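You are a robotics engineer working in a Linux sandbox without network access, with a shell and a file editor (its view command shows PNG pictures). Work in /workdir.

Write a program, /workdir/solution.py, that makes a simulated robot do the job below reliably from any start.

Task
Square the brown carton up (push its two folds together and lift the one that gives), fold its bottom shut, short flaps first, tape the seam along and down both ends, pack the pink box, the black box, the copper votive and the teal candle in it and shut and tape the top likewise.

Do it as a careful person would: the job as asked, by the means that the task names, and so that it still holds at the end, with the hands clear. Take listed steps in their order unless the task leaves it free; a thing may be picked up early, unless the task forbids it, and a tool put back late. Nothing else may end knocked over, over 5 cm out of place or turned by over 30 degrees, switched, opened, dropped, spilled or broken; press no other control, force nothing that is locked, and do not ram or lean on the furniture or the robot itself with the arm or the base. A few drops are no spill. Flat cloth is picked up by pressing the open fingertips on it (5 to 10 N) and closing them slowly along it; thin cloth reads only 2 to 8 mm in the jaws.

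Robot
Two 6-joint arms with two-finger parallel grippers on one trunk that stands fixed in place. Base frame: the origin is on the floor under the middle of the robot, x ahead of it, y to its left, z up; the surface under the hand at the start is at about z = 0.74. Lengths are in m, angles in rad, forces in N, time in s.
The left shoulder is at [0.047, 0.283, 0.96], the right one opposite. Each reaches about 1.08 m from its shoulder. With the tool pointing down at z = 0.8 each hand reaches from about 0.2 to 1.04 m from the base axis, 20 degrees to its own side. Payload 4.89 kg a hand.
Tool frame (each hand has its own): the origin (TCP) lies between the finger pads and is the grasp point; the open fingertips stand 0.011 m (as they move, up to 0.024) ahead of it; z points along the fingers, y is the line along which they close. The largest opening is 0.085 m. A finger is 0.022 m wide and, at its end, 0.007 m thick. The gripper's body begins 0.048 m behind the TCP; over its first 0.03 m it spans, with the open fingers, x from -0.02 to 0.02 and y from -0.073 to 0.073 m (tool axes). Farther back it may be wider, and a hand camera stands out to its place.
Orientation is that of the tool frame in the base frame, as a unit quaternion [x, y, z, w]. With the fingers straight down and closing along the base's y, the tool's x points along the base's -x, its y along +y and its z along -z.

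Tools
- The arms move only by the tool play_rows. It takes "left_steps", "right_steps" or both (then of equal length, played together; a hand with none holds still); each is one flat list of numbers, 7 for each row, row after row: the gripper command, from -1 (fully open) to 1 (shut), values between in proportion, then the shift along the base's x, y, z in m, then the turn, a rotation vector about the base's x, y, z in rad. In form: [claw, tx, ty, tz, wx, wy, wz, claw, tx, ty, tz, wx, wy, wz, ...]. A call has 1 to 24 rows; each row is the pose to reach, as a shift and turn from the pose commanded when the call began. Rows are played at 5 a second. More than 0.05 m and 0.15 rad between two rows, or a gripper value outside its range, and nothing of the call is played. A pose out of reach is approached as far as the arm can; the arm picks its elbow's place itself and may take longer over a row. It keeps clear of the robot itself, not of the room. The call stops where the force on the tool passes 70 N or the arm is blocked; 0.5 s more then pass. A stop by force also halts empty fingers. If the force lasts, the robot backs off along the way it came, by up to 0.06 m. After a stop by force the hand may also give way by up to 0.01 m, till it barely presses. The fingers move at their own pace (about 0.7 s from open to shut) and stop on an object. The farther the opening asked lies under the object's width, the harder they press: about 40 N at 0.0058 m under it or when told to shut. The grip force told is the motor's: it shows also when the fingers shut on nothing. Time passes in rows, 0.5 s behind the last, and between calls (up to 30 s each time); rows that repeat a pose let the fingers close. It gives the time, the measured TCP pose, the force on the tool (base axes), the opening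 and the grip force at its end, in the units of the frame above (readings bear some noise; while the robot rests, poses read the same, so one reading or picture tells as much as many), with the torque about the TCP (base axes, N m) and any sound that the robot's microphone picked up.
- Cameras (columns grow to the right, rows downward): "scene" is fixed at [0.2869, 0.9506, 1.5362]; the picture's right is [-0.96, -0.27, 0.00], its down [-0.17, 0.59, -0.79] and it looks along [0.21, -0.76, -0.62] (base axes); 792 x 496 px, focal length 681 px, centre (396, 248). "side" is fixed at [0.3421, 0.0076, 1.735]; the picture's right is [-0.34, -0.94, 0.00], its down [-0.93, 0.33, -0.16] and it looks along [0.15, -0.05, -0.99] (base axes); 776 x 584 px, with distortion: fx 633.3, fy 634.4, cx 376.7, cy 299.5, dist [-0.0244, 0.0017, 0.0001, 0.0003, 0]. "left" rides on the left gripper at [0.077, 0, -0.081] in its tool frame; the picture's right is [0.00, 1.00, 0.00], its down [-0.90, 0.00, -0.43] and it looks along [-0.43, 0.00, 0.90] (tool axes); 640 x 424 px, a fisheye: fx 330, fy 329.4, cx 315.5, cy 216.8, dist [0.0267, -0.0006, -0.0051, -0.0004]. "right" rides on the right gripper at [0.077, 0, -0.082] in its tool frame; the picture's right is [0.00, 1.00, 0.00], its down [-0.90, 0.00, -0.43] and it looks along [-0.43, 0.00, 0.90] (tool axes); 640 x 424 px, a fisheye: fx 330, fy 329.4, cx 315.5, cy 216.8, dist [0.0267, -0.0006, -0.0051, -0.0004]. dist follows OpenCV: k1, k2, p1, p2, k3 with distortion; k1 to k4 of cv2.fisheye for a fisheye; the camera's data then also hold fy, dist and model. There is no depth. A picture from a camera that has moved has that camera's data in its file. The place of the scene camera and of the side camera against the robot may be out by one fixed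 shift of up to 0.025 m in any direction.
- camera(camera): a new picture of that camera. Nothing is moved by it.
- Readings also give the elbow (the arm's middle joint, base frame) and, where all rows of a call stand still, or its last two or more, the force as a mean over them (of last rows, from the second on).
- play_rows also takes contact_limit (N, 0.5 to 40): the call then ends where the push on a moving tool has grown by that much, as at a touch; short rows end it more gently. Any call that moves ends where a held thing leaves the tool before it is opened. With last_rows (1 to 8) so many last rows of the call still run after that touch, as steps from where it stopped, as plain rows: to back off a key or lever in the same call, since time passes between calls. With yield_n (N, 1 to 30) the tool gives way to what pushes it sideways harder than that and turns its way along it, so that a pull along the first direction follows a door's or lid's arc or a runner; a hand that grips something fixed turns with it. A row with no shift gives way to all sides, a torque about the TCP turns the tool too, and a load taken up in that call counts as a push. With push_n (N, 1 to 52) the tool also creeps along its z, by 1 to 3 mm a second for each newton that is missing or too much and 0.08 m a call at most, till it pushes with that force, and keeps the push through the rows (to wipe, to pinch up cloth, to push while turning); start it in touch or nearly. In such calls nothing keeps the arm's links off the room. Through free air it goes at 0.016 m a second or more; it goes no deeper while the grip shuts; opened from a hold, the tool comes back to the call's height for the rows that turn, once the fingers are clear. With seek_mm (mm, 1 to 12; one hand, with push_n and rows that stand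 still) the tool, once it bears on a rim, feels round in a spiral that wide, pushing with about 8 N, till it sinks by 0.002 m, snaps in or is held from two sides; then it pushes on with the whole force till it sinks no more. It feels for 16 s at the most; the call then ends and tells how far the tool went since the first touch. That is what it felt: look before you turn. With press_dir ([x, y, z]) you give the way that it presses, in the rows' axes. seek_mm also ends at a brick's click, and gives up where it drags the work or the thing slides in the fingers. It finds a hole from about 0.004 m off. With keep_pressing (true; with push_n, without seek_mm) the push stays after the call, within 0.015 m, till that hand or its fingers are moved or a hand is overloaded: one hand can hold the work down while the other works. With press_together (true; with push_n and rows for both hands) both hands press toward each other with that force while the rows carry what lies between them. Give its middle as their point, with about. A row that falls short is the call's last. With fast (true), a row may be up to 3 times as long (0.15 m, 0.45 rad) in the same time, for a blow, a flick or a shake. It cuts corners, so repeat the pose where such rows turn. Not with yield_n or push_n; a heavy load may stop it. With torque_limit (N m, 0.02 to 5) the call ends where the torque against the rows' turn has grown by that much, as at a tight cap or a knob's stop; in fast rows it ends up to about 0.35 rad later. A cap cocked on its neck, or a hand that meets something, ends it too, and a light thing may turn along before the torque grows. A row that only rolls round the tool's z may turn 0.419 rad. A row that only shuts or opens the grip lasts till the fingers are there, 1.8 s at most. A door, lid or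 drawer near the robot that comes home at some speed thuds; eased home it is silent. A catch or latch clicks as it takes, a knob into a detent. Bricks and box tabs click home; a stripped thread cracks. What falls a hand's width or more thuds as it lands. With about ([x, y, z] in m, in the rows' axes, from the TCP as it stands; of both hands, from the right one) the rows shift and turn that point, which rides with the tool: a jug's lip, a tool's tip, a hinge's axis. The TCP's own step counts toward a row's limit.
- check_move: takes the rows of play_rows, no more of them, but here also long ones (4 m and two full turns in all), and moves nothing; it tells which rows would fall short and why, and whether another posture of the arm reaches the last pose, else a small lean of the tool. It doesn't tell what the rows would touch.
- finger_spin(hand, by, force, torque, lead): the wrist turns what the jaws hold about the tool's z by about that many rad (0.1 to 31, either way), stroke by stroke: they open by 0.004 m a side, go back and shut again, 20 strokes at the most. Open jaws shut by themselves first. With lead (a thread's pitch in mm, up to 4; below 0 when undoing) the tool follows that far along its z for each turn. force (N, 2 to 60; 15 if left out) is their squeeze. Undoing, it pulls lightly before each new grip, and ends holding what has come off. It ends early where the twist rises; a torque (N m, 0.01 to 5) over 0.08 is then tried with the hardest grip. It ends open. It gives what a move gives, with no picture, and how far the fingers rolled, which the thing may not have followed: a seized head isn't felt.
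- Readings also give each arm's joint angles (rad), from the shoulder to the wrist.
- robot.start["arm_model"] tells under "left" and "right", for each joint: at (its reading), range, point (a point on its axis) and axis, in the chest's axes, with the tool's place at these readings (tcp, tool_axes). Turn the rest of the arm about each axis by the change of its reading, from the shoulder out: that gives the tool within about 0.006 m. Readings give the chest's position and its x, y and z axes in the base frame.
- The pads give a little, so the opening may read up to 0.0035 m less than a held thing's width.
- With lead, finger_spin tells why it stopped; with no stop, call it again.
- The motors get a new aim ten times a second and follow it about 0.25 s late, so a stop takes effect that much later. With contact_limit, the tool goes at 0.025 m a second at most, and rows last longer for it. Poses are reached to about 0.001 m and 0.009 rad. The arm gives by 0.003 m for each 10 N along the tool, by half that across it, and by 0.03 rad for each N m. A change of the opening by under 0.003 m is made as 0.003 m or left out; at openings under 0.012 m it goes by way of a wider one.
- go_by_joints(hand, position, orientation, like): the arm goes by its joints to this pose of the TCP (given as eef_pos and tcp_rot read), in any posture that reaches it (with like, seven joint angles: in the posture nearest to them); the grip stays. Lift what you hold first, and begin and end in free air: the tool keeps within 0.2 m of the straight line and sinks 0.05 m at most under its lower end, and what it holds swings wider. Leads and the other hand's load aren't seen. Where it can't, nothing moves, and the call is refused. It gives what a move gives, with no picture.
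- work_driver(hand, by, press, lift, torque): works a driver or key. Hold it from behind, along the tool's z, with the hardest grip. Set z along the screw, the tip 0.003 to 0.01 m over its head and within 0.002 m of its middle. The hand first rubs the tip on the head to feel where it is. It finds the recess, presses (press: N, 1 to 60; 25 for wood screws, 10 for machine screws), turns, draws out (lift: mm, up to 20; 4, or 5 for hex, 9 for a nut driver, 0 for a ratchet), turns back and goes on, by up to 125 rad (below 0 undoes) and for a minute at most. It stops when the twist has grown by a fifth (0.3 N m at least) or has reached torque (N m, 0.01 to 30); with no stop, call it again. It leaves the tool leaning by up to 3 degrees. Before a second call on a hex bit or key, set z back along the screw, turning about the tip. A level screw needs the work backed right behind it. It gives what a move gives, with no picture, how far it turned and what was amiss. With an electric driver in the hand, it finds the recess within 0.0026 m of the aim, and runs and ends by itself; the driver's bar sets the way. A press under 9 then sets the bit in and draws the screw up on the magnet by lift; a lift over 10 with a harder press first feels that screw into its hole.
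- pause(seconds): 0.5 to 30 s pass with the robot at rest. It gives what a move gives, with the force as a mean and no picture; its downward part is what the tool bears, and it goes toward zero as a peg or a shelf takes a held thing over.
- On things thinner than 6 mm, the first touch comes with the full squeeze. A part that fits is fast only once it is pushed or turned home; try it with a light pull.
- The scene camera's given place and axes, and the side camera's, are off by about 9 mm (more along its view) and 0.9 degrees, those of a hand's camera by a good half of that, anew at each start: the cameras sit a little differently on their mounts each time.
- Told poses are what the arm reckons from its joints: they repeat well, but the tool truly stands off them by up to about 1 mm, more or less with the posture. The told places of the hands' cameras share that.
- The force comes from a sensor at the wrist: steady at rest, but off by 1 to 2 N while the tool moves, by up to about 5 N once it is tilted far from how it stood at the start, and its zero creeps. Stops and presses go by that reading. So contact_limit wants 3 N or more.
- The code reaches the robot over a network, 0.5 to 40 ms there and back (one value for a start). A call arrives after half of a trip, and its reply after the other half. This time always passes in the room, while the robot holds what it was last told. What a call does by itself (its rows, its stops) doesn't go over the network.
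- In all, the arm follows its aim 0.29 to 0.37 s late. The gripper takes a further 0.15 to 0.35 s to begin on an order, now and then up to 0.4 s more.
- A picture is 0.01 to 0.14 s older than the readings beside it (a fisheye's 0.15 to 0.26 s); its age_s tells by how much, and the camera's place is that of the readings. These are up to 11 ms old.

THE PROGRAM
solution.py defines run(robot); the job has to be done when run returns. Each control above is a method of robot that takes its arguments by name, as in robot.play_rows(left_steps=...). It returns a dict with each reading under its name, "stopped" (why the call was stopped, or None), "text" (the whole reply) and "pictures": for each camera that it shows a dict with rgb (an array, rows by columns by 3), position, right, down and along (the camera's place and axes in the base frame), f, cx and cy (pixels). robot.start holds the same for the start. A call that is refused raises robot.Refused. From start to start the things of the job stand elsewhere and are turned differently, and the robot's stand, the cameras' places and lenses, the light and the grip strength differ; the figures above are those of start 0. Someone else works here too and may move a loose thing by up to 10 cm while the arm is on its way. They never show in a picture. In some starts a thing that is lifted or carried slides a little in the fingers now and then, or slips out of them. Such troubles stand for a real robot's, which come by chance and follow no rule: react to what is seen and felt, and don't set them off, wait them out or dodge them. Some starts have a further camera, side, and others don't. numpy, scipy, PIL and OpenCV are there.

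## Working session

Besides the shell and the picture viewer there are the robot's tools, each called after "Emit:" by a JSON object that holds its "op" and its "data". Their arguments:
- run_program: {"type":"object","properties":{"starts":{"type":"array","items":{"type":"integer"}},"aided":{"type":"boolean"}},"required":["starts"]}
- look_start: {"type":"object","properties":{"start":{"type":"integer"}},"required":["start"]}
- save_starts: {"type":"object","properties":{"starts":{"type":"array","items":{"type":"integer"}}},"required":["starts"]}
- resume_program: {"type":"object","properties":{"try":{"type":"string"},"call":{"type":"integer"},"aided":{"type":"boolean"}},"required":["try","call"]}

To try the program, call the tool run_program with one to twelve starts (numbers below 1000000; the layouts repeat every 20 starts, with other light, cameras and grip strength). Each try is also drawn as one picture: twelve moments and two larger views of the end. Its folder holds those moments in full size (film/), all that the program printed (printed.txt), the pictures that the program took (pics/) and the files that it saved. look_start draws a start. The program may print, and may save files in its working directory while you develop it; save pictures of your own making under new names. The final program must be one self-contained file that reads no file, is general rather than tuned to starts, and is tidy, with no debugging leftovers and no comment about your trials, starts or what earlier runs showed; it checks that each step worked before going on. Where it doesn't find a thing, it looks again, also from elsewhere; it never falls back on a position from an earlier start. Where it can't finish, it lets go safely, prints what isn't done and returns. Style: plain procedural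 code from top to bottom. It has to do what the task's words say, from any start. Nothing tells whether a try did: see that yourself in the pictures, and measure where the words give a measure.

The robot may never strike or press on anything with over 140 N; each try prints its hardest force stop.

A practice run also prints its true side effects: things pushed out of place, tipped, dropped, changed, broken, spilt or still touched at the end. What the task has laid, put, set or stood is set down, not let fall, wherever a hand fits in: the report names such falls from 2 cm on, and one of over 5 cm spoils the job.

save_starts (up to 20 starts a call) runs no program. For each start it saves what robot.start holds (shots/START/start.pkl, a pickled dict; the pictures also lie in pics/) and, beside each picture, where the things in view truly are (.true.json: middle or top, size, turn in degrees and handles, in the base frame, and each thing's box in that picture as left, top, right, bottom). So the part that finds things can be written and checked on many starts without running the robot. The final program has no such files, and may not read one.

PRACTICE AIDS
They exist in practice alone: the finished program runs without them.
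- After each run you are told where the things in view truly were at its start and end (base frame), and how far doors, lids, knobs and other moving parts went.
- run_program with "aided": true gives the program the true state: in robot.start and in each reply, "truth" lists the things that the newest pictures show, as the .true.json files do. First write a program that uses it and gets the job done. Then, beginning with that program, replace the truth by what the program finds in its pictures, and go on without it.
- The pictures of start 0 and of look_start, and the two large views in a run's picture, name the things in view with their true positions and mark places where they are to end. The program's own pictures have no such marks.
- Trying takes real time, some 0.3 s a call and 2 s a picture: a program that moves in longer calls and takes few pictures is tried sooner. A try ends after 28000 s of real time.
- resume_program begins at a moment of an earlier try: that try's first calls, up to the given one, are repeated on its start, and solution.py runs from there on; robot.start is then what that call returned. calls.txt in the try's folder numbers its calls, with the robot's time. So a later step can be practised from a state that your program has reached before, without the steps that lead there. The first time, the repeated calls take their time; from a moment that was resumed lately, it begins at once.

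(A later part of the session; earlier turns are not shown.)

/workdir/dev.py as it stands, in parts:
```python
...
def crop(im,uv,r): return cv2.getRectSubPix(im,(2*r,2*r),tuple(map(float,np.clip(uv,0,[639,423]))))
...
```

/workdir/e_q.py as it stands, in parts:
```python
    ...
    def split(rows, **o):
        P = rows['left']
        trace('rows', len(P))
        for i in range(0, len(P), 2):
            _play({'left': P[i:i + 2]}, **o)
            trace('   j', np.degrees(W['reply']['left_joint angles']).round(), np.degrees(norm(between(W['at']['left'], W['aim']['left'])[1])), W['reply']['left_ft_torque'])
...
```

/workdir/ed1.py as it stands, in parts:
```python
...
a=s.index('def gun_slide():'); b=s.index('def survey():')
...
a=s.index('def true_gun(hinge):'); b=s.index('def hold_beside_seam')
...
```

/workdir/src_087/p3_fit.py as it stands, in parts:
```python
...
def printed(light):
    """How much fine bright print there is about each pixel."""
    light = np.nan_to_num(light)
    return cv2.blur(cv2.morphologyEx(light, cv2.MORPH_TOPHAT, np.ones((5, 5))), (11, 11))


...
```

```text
truly, at the end (base frame, m): brown carton middle [0.389, 0.087, 0.792], turned 11.0 degrees; pink box middle [0.439, 0.043, 0.77], turned 101.0 degrees; brown carton inside top [0.405, 0.007, 0.748], turned 11.0 degrees; black box middle [0.379, -0.027, 0.764], turned 101.0 degrees; copper votive middle [0.455, -0.032, 0.778], turned -76.0 degrees; teal candle middle [0.363, 0.047, 0.78], turned 82.0 degrees; brown carton front top flap middle [0.397, 0.047, 0.843], turned to 90.2 degrees (shut 90.0, open 0.0); brown carton back top flap middle [0.419, -0.032, 0.843], turned to 90.2 degrees (shut 90.0, open 0.0); brown carton left top flap middle [0.343, -0.004, 0.839], turned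 to 89.9 degrees (shut 90.0, open 0.0); brown carton right top flap middle [0.473, 0.018, 0.839], turned to 89.9 degrees (shut 90.0, open 0.0); brown carton back wall middle [0.426, -0.072, 0.792], turned to 92.3 degrees (shut 90.0, open 0.0); brown carton left wall middle [0.303, -0.013, 0.792], turned to 87.7 degrees (shut 90.0, open 0.0); brown carton right wall middle [0.513, 0.028, 0.792], turned to 87.7 degrees (shut 90.0, open 0.0); brown carton left bottom flap middle [0.343, -0.004, 0.745], turned to 89.7 degrees (shut 90.0, open 0.0); brown carton front bottom flap middle [0.397, 0.047, 0.742], turned to 90.0 degrees (shut 90.0, open 0.0); brown carton back bottom flap middle [0.419, -0.032, 0.742], turned to 90.0 degrees (shut 90.0, open 0.0)
truly, parts that move: brown carton right top flap turns from 90 (shut) to 0 (open) degrees: -0 at the start, -47.6 to 90 on the way, 89.9 at the end; brown carton back top flap turns from 90 (shut) to 0 (open) degrees: 0 at the start, -46.5 to 90.3 on the way, 90.2 at the end; brown carton right wall turns from 90 (shut) to 0 (open) degrees: 2 at the start, 2 to 90.7 on the way, 87.7 at the end; brown carton back wall turns from 90 (shut) to 0 (open) degrees: 178 at the start, 45 to 178 on the way, 92.3 at the end; video lamp switch slides from 0 (shut) to 8 (open) mm: 8 at the start, 8 to 8 on the way, 8 at the end; brown carton right bottom flap turns from 90 (shut) to 0 (open) degrees: -0 at the start, -0.6 to 93.5 on the way, 89.7 at the end; brown carton back bottom flap turns from 90 (shut) to 0 (open) degrees: 0 at the start, 0 to 90.3 on the way, 90 at the end; brown carton left top flap turns from 90 (shut) to 0 (open) degrees: 0 at the start, -43.8 to 90.9 on the way, 89.9 at the end
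The carton is set up, packed and taped.

start 909: the program ran to its end; ended at 873 s after 381 calls; force stops 0; side effects: none; picture: runs/087_start909/film.png
truly, at the start (base frame, m): pink box middle [0.447, -0.234, 0.763], turned 43.0 degrees; brown carton inside top [0.717, 0.124, 0.823], turned -131.0 degrees; black box middle [0.359, -0.173, 0.757], turned 36.0 degrees; copper votive middle [0.423, -0.068, 0.771], turned -89.0 degrees; teal candle middle [0.382, 0.084, 0.773], turned -75.0 degrees; carton leaflet middle [0.744, -0.262, 0.873], turned -139.0 degrees; brown carton left bottom flap middle [0.701, 0.171, 0.748], turned to 0.0 degrees (shut 90.0, open 0.0); brown carton front bottom flap middle [0.682, 0.154, 0.742], turned to 0.0 degrees (shut 90.0, open 0.0); brown carton right top flap middle [0.695, -0.103, 0.745], turned to -0.0 degrees (shut 90.0, open 0.0); brown carton right wall middle [0.629, -0.046, 0.745], turned to 2.0 degrees (shut 90.0, open 0.0); brown carton back top flap middle [0.715, -0.086, 0.751], turned to 0.0 degrees (shut 90.0, open 0.0); brown carton back wall middle [0.646, -0.026, 0.751], turned to 178.0 degrees (shut 90.0, open 0.0); brown carton left wall middle [0.767, 0.113, 0.748], turned to 2.0 degrees (shut 90.0, open 0.0); red tape gun middle [0.87, 0.254, 0.769], turned -45.0 degrees; brown carton right bottom flap middle [0.563, 0.012, 0.745], turned to -0.0 degrees (shut 90.0, open 0.0); brown carton back bottom flap middle [0.577, 0.034, 0.751], turned to 0.0 degrees (shut 90.0, open 0.0)
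truly, at the end (base frame, m): brown carton middle [0.432, 0.033, 0.792], turned 6.0 degrees; pink box middle [0.479, -0.015, 0.77], turned 97.0 degrees; brown carton inside top [0.441, -0.049, 0.748], turned 6.0 degrees; black box middle [0.414, -0.084, 0.764], turned -83.0 degrees; copper votive middle [0.49, -0.091, 0.778], turned -82.0 degrees; teal candle middle [0.404, -0.005, 0.78], turned -32.0 degrees; brown carton front top flap middle [0.437, -0.008, 0.843], turned to 90.2 degrees (shut 90.0, open 0.0); brown carton back top flap middle [0.452, -0.089, 0.843], turned to 90.2 degrees (shut 90.0, open 0.0); brown carton left top flap middle [0.378, -0.054, 0.839], turned to 89.9 degrees (shut 90.0, open 0.0); brown carton right top flap middle [0.51, -0.043, 0.839], turned to 89.9 degrees (shut 90.0, open 0.0); brown carton back wall middle [0.456, -0.129, 0.792], turned to 92.4 degrees (shut 90.0, open 0.0); brown carton left wall middle [0.338, -0.06, 0.792], turned to 87.6 degrees (shut 90.0, open 0.0); video lamp switch middle [0.387, -0.532, 1.033], slid to 0.008 (shut 0.0, open 0.008); brown carton right wall middle [0.551, -0.037, 0.792], turned to 87.6 degrees (shut 90.0, open 0.0); brown carton front bottom flap middle [0.437, -0.008, 0.742], turned to 90.0 degrees (shut 90.0, open 0.0); brown carton left bottom flap middle [0.378, -0.054, 0.745], turned to 89.7 degrees (shut 90.0, open 0.0)
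truly, parts that move: brown carton left bottom flap turns from 90 (shut) to 0 (open) degrees: 0 at the start, 0 to 92.6 on the way, 89.7 at the end; brown carton front bottom flap turns from 90 (shut) to 0 (open) degrees: 0 at the start, 0 to 90.3 on the way, 90 at the end; brown carton right top flap turns from 90 (shut) to 0 (open) degrees: -0 at the start, -46.1 to 90 on the way, 89.9 at the end; brown carton right wall turns from 90 (shut) to 0 (open) degrees: 2 at the start, 2 to 135 on the way, 87.6 at the end; brown carton back top flap turns from 90 (shut) to 0 (open) degrees: 0 at the start, -45.9 to 90.3 on the way, 90.2 at the end; brown carton back wall turns from 90 (shut) to 0 (open) degrees: 178 at the start, 45 to 178 on the way, 92.4 at the end; brown carton left wall turns from 90 (shut) to 0 (open) degrees: 2 at the start, 2 to 135 on the way, 87.6 at the end; brown carton right bottom flap turns from 90 (shut) to 0 (open) degrees: -0 at the start, -0.4 to 92.9 on the way, 89.7 at the end
The carton is set up, packed and taped.

start 910: the program ran to its end; ended at 786 s after 345 calls; force stops 0; side effects: none; picture: runs/087_start910/film.png
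truly, at the start (base frame, m): brown carton middle [0.456, 0.314, 0.742], turned -94.0 degrees; pink box middle [0.517, -0.006, 0.763], turned 13.0 degrees; brown carton inside top [0.412, 0.317, 0.823], turned -94.0 degrees; black box middle [0.648, -0.021, 0.757], turned 14.0 degrees; copper votive middle [0.474, -0.113, 0.771], turned 135.0 degrees; teal candle middle [0.39, -0.036, 0.773], turned 108.0 degrees; brown carton back top flap middle [0.536, 0.148, 0.751], turned to 0.0 degrees (shut 90.0, open 0.0); brown carton back wall middle [0.445, 0.154, 0.751], turned to 178.0 degrees (shut 90.0, open 0.0); red tape gun middle [0.437, 0.551, 0.769], turned 13.0 degrees; brown carton left wall middle [0.458, 0.339, 0.748], turned to 2.0 degrees (shut 90.0, open 0.0); brown carton left top flap middle [0.545, 0.332, 0.748], turned to 0.0 degrees (shut 90.0, open 0.0); brown carton front top flap middle [0.547, 0.307, 0.742], turned to 0.0 degrees (shut 90.0, open 0.0); video lamp switch middle [0.7, -0.352, 1.033], slid to 0.008 (shut 0.0, open 0.008); brown carton left bottom flap middle [0.371, 0.345, 0.748], turned to 0.0 degrees (shut 90.0, open 0.0); brown carton right bottom flap middle [0.356, 0.135, 0.745], turned to -0.0 degrees (shut 90.0, open 0.0); carton leaflet middle [0.758, 0.256, 0.873], turned -83.0 degrees
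truly, at the end (base frame, m): brown carton middle [0.377, 0.062, 0.792], turned 13.0 degrees; pink box middle [0.427, 0.019, 0.77], turned 103.0 degrees; black box middle [0.371, -0.054, 0.764], turned 104.0 degrees; copper votive middle [0.447, -0.055, 0.778], turned -2.0 degrees; teal candle middle [0.352, 0.02, 0.78], turned -88.0 degrees; brown carton front top flap middle [0.386, 0.022, 0.843], turned to 90.2 degrees (shut 90.0, open 0.0); brown carton back top flap middle [0.41, -0.056, 0.843], turned to 90.2 degrees (shut 90.0, open 0.0); brown carton left top flap middle [0.333, -0.03, 0.839], turned to 89.9 degrees (shut 90.0, open 0.0); brown carton right top flap middle [0.463, -0.004, 0.839], turned to 89.9 degrees (shut 90.0, open 0.0); brown carton back wall middle [0.419, -0.096, 0.792], turned to 92.3 degrees (shut 90.0, open 0.0); brown carton left wall middle [0.294, -0.041, 0.792], turned to 87.7 degrees (shut 90.0, open 0.0); brown carton right wall middle [0.502, 0.007, 0.792], turned to 87.7 degrees (shut 90.0, open 0.0); brown carton left bottom flap middle [0.333, -0.03, 0.745], turned to 89.7 degrees (shut 90.0, open 0.0); brown carton front bottom flap middle [0.386, 0.022, 0.742], turned to 90.0 degrees (shut 90.0, open 0.0); brown carton back bottom flap middle [0.41, -0.056, 0.742], turned to 90.0 degrees (shut 90.0, open 0.0); video lamp switch middle [0.7, -0.352, 1.033], slid to 0.008 (shut 0.0, open 0.008)
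truly, parts that move: brown carton back top flap turns from 90 (shut) to 0 (open) degrees: 0 at the start, -44.3 to 90.3 on the way, 90.2 at the end; brown carton back wall turns from 90 (shut) to 0 (open) degrees: 178 at the start, 45 to 178 on the way, 92.3 at the end; brown carton left wall turns from 90 (shut) to 0 (open) degrees: 2 at the start, 2 to 135 on the way, 87.7 at the end; brown carton left top flap turns from 90 (shut) to 0 (open) degrees: 0 at the start, -45 to 90.6 on the way, 89.9 at the end; brown carton front top flap turns from 90 (shut) to 0 (open) degrees: 0 at the start, -46.5 to 90.3 on the way, 90.2 at the end; video lamp switch slides from 0 (shut) to 8 (open) mm: 8 at the start, 8 to 8 on the way, 8 at the end; brown carton left bottom flap turns from 90 (shut) to 0 (open) degrees: 0 at the start, -0.6 to 92.7 on the way, 89.7 at the end; brown carton right bottom flap turns from 90 (shut) to 0 (open) degrees: -0 at the start, -0 to 93.5 on the way, 89.7 at the end
The carton is set up, packed and taped.

start 911: the program ran to its end; ended at 830 s after 364 calls; force stops 0; side effects: none; picture: runs/087_start911/film.png
truly, at the start (base frame, m): brown carton middle [0.36, 0.323, 0.742], turned -80.0 degrees; pink box middle [0.538, 0.002, 0.763], turned -83.0 degrees; brown carton inside top [0.316, 0.315, 0.823], turned -80.0 degrees; black box middle [0.457, -0.081, 0.757], turned -113.0 degrees; copper votive middle [0.708, -0.117, 0.771], turned 37.0 degrees; teal candle middle [0.337, -0.116, 0.773], turned -37.0 degrees; red tape gun middle [0.46, 0.55, 0.769], turned 12.0 degrees; video lamp switch middle [0.7, -0.352, 1.033], slid to 0.008 (shut 0.0, open 0.008); brown carton left top flap middle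 [0.442, 0.362, 0.748], turned to 0.0 degrees (shut 90.0, open 0.0); brown carton front top flap middle [0.45, 0.338, 0.742], turned to 0.0 degrees (shut 90.0, open 0.0); brown carton left wall middle [0.356, 0.347, 0.748], turned to 2.0 degrees (shut 90.0, open 0.0); brown carton back top flap middle [0.477, 0.181, 0.751], turned to 0.0 degrees (shut 90.0, open 0.0); brown carton right wall middle [0.392, 0.14, 0.745], turned to 2.0 degrees (shut 90.0, open 0.0); brown carton left bottom flap middle [0.269, 0.332, 0.748], turned to 0.0 degrees (shut 90.0, open 0.0); carton leaflet middle [0.79, 0.198, 0.873], turned -81.0 degrees; brown carton back wall middle [0.387, 0.165, 0.751], turned to 178.0 degrees (shut 90.0, open 0.0)
truly, at the end (base frame, m): brown carton middle [0.402, 0.076, 0.792], turned 9.0 degrees; pink box middle [0.45, 0.031, 0.77], turned -81.0 degrees; brown carton inside top [0.415, -0.005, 0.748], turned 9.0 degrees; black box middle [0.389, -0.04, 0.764], turned 99.0 degrees; copper votive middle [0.464, -0.045, 0.778], turned -57.0 degrees; teal candle middle [0.375, 0.038, 0.78], turned 161.0 degrees; brown carton front top flap middle [0.408, 0.036, 0.843], turned to 90.2 degrees (shut 90.0, open 0.0); brown carton back top flap middle [0.427, -0.044, 0.843], turned to 90.0 degrees (shut 90.0, open 0.0); brown carton left top flap middle [0.352, -0.013, 0.839], turned to 89.9 degrees (shut 90.0, open 0.0); brown carton right top flap middle [0.483, 0.004, 0.839], turned to 89.9 degrees (shut 90.0, open 0.0); brown carton back wall middle [0.433, -0.084, 0.792], turned to 92.4 degrees (shut 90.0, open 0.0); brown carton left wall middle [0.312, -0.02, 0.792], turned to 87.6 degrees (shut 90.0, open 0.0); brown carton right wall middle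 [0.523, 0.012, 0.792], turned to 87.6 degrees (shut 90.0, open 0.0); brown carton front bottom flap middle [0.408, 0.036, 0.742], turned to 90.0 degrees (shut 90.0, open 0.0); brown carton left bottom flap middle [0.352, -0.013, 0.745], turned to 89.7 degrees (shut 90.0, open 0.0); brown carton back bottom flap middle [0.427, -0.044, 0.742], turned to 90.0 degrees (shut 90.0, open 0.0)
truly, parts that move: video lamp switch slides from 0 (shut) to 8 (open) mm: 8 at the start, 8 to 8 on the way, 8 at the end; brown carton left top flap turns from 90 (shut) to 0 (open) degrees: 0 at the start, -44 to 90.3 on the way, 89.9 at the end; brown carton front top flap turns from 90 (shut) to 0 (open) degrees: 0 at the start, -46.5 to 90.3 on the way, 90.2 at the end; brown carton left wall turns from 90 (shut) to 0 (open) degrees: 2 at the start, 2 to 135 on the way, 87.6 at the end; brown carton back top flap turns from 90 (shut) to 0 (open) degrees: 0 at the start, -44.3 to 90 on the way, 90 at the end; brown carton right wall turns from 90 (shut) to 0 (open) degrees: 2 at the start, 2 to 90.3 on the way, 87.6 at the end; brown carton left bottom flap turns from 90 (shut) to 0 (open) degrees: 0 at the start, -0.7 to 92.4 on the way, 89.7 at the end; brown carton back wall turns from 90 (shut) to 0 (open) degrees: 178 at the start, 45 to 178 on the way, 92.4 at the end
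The carton is set up, packed and taped.
```

```bash
cd /workdir && ls runs/087_start904 runs/087_start904/film && ls runs/087_start904/pics/*.png | tail -22 | xargs -n1 basename | tr '\n' ' '; echo; tail -62 runs/087_start904/calls.txt | tr '\n' ';'; echo; cat sheet.py; sed -n '/^def note/,/^def grip(/p' src/p0_base.py; sed -n '/^def grip(/,$p' src/p0_base.py
```

```text
runs/087_start904:
calls.txt
film
film.png
pics
printed.txt
solution.py

runs/087_start904/film:
00_0s.png
01_48s.png
02_69s.png
03_103s.png
04_136s.png
05_167s.png
06_213s.png
07_255s.png
08_316s.png
09_394s.png
10_462s.png
11_545s.png
198_right.png 209_left.png 210_right.png 212_right.png 215_right.png 217_right.png 227_right.png 229_right.png 231_right.png 245_right.png 257_right.png 265_right.png 267_right.png 270_right.png 272_right.png 274_right.png 276_right.png 278_right.png 280_right.png 282_right.png 284_right.png 286_right.png 
189 411.3 s play_rows;190 413.2 s play_rows;191 414.1 s play_rows;192 415.4 s play_rows;193 415.4 s camera;194 420.0 s play_rows;195 420.0 s camera;196 422.5 s play_rows;197 422.5 s camera;198 429.0 s play_rows;199 430.1 s play_rows;200 432.9 s play_rows;201 434.8 s play_rows;202 436.9 s play_rows;203 438.4 s play_rows;204 443.9 s play_rows;205 453.3 s play_rows;206 455.1 s play_rows;207 458.0 s play_rows;208 462.2 s play_rows;209 462.2 s camera;210 463.5 s play_rows;211 466.4 s play_rows;212 468.2 s play_rows;213 470.3 s play_rows;214 471.8 s play_rows;215 476.3 s play_rows;216 485.7 s play_rows;217 487.6 s play_rows;218 490.5 s play_rows;219 494.9 s play_rows;220 494.9 s camera;221 496.8 s play_rows;222 499.6 s play_rows;223 501.9 s play_rows;224 504.0 s play_rows;225 505.6 s play_rows;226 506.5 s play_rows;227 507.8 s play_rows;228 507.9 s camera;229 511.0 s play_rows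;230 511.0 s camera;231 513.5 s play_rows;232 513.6 s camera;233 517.8 s play_rows;234 517.8 s camera;235 520.5 s play_rows;236 520.5 s camera;237 522.4 s play_rows;238 522.4 s camera;239 525.0 s play_rows;240 525.0 s camera;241 527.1 s play_rows;242 527.1 s camera;243 530.0 s play_rows;244 530.0 s camera;245 534.4 s play_rows;246 534.4 s camera;247 536.9 s play_rows;248 536.9 s camera;249 541.0 s play_rows;250 544.9 s play_rows;
"""sheet.py RUNDIR name name ..."""
import sys,glob
from PIL import Image, ImageDraw
d=glob.glob('runs/'+sys.argv[1])[0]+'/'
names=sys.argv[2:]
cols=4 if len(names)>6 else 3 if len(names)>4 else 2
w=480 if cols==4 else 600; h=w*424//640
im=Image.new('RGB',(cols*w,-(-len(names)//cols)*h))
for i,n in enumerate(names):
    f=(glob.glob(d+'pics/%s*.png'%n)+glob.glob(d+'%s*.png'%n))[0]
    p=Image.open(f).convert('RGB').resize((w,h)); ImageDraw.Draw(p).text((5,5),f.split('/')[-1],fill='yellow'); im.paste(p,(i%cols*w,i//cols*h))
im.save('v/a.png')
def note(reply, settle=()):
    """Keep the readings; for the hands in settle, further moves count from where they truly are."""
    if 'left_eef_pos' in reply:
        W['reply'] = {key: value for key, value in reply.items() if key != 'pictures'}
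        for hand in HANDS:
            W['at'][hand] = pose(reply[hand + '_eef_pos'], Rotation.from_quat(reply[hand + '_tcp_rot']).as_matrix())
            if hand in settle:
                W['aim'][hand] = W['at'][hand]


def force(hand):
    return vec(W['reply'][hand + '_contact_force'])


def opening(hand):
    return W['reply'][hand + '_opening']


def grip_force(hand):
    return W['reply'][hand + '_finger_force']


def gripping(hand):
    return grip_force(hand) > 2 and opening(hand) > 0.0008


def heard(sound):
    return ' '.join(W['heard']).count(sound)


def play(rows, **options):
    """Play one pose a row for each hand given. Returns why the robot stopped, or None."""
    total = len(next(iter(rows.values())))
    done = 0
    while done < total:
        count = int(np.ceil((total - done) / np.ceil((total - done) / 24)))
        steps = {}
        for hand, poses in rows.items():
            claw = float(np.clip(1 - 2 * W['grip'][hand] / WIDE, -1, 1))
            steps[hand + '_steps'] = [float(value) for T in poses[done:done + count]
                                      for value in (claw, *np.concatenate(between(W['aim'][hand], T)))]
        reply = W['robot'].play_rows(**steps, **options)
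        done += count
        W['aim'].update({hand: poses[done - 1] for hand, poses in rows.items()})
        stop = reply['stopped'] or ('out of reach' if 'hand out of reach' in reply['text'] else None)
        note(reply, HANDS if reply['stopped'] else rows if stop else ())
        W['heard'] += [line for line in reply['text'].split('\n') if line.startswith('heard')]
        for hand in W['load']:
            W['lost'] = W['at'][hand] if gripping(hand) or stop else W['lost']
        if stop and 'held thing left' in stop and all(gripping(hand) for hand in W['load'] if hand in stop.split(':')[0]):
            row = done - count + int(stop.split()[3]) - 1
            return move(**{hand: poses[row:] for hand, poses in rows.items()}, step=0.049, **options)
        if stop:
            return stop
    return None


def move(left=None, right=None, step=0.04, hold=0, **options):
    """Go straight from pose to pose, both hands in step. Returns why the robot stopped, or None."""
    paths = {hand: [path] if np.ndim(path) == 2 else list(path)
             for hand, path in zip(HANDS, (left, right)) if path is not None}
    length = max(map(len, paths.values()))
    paths = {hand: [W['aim'][hand]] + path + path[-1:] * (length - len(path)) for hand, path in paths.items()}
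    rows = {hand: [] for hand in paths}
    for i in range(length):
        legs = [between(path[i], path[i + 1]) for path in paths.values()]
        count = int(max(max(norm(way) / step, norm(spin) / 0.145) for way, spin in legs) - 1e-6) + 1
        for hand, path in paths.items():
            rows[hand] += [blend(path[i], path[i + 1], (k + 1) / count) for k in range(count)]
    return play({hand: poses + poses[-1:] * hold for hand, poses in rows.items()}, **options)


def must(stop, doing):
    if stop:
        raise Stuck('%s: %s' % (doing, stop))


def grip(hold=3, **openings):
def grip(hold=3, **openings):
    W['grip'].update(openings)
    return move(**{hand: W['aim'][hand] for hand in openings}, hold=hold)
```

View /workdir/runs/087_start904/film.png

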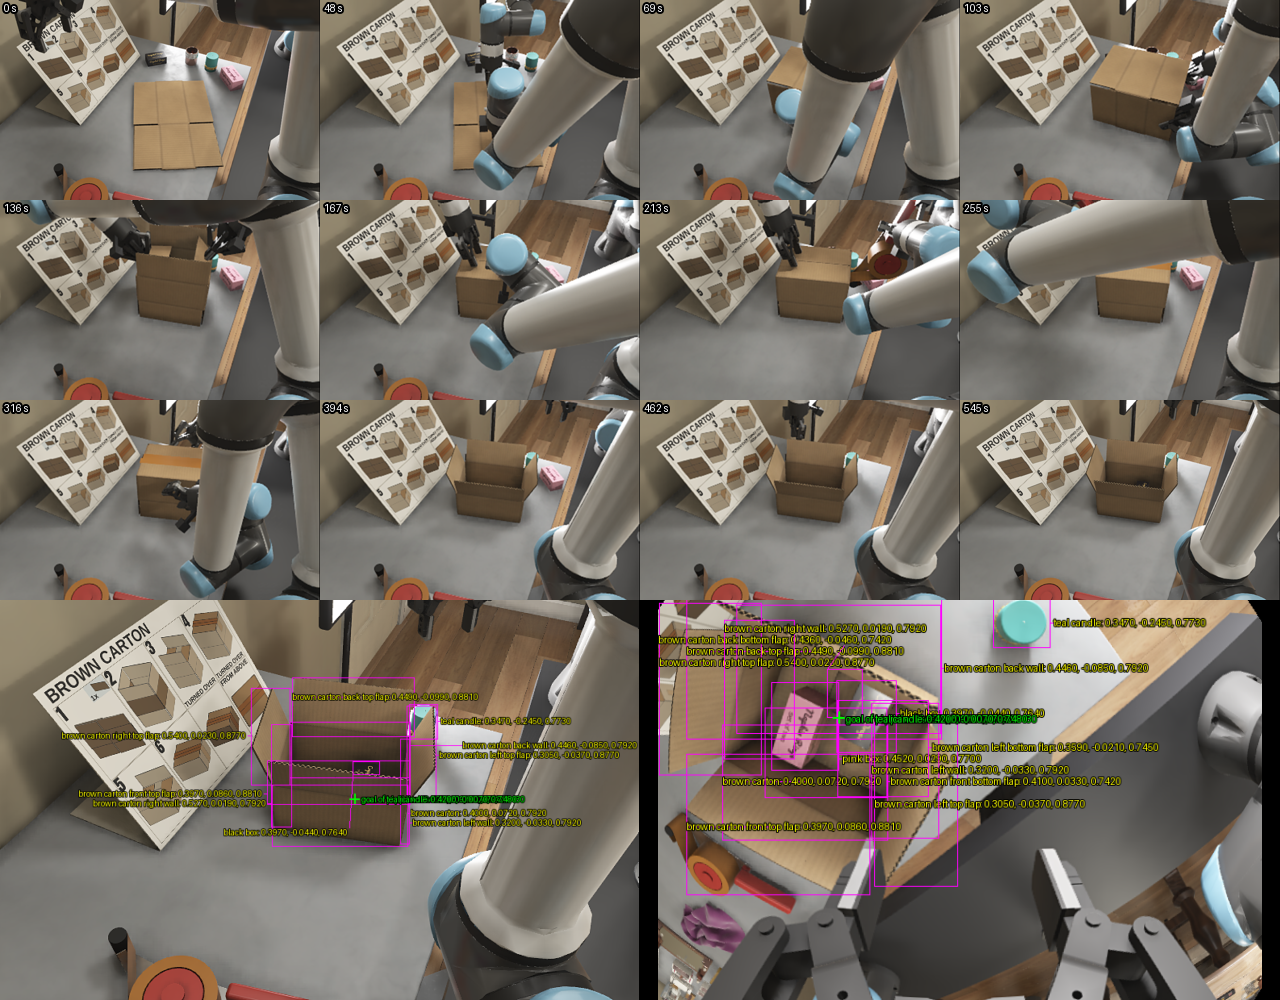

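```bash
cd /workdir && cat > ends.py <<'EOF'
import sys,glob
from PIL import Image, ImageDraw
ds=[d for d in sorted(glob.glob('runs/%s_start*'%sys.argv[1])) if 'packed and taped' in open(d+'/printed.txt').read()]
k=sys.argv[2] if len(sys.argv)>2 else '11'
w,h=500,313; cols=4
im=Image.new('RGB',(cols*w,-(-len(ds)//cols)*h))
for i,d in enumerate(ds):
    p=Image.open(glob.glob(d+'/film/%s_*.png'%k)[0]).convert('RGB').resize((w,h)); ImageDraw.Draw(p).text((5,5),d.split('start')[-1],fill='yellow'); im.paste(p,(i%cols*w,i//cols*h))
im.save('v/a.png')
EOF
python3 ends.py 087
```

```text
(no output)
```

View /workdir/v/a.png

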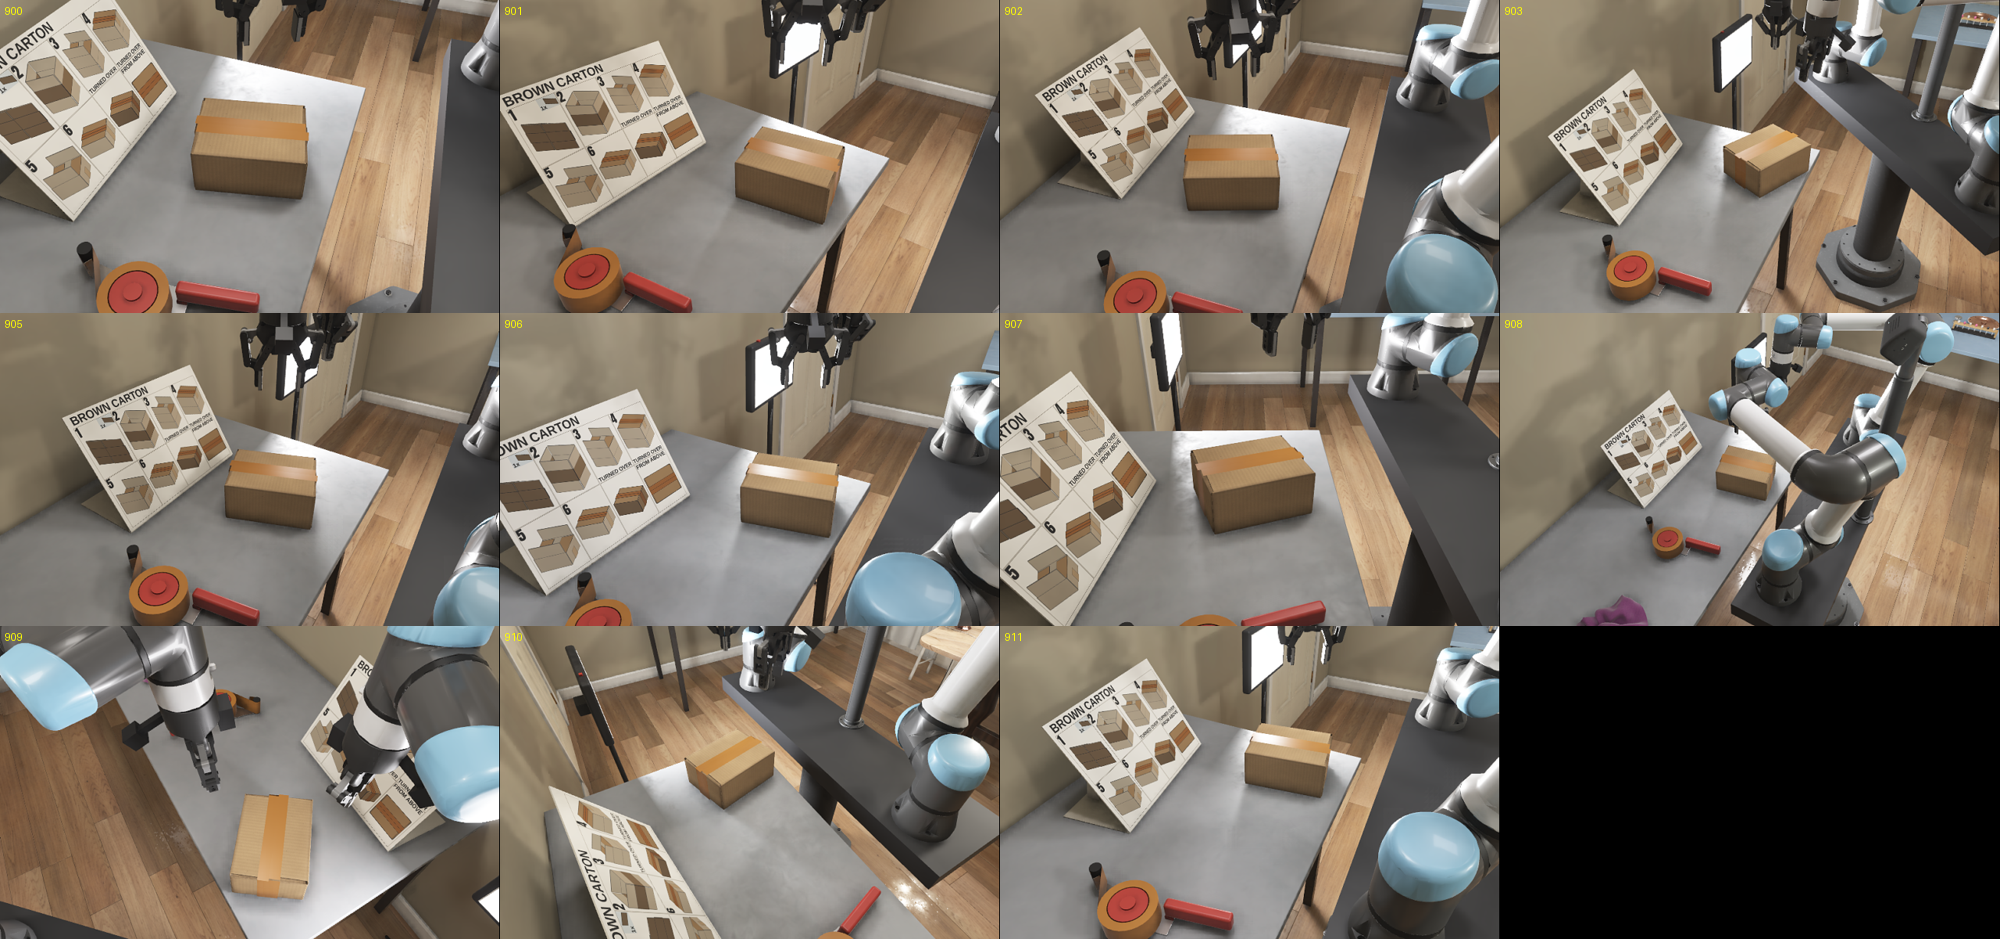

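```bash
cd /workdir && python3 - <<'EOF'
import glob
from PIL import Image, ImageDraw, ImageEnhance
im=Image.new('RGB',(1500,450))
for i,(s,cx,cy) in enumerate(((903,1767-1500,160),(909,272,850-626),(910,730-500,770-626))):
    p=Image.open(glob.glob('runs/087_start%d/film/11_*.png'%s)[0]).convert('RGB'); kx,ky=p.width/500,p.height/313; r=62*kx
    c=p.crop((int(cx*kx-r),int(cy*ky-r*.9),int(cx*kx+r),int(cy*ky+r*.9))).resize((500,450),Image.LANCZOS)
    c=ImageEnhance.Color(ImageEnhance.Brightness(c).enhance(1.4)).enhance(1.5); ImageDraw.Draw(c).text((5,5),str(s),fill='red'); im.paste(c,(i*500,0))
im.save('v/a.png')
EOF
```

```text
(no output)
```

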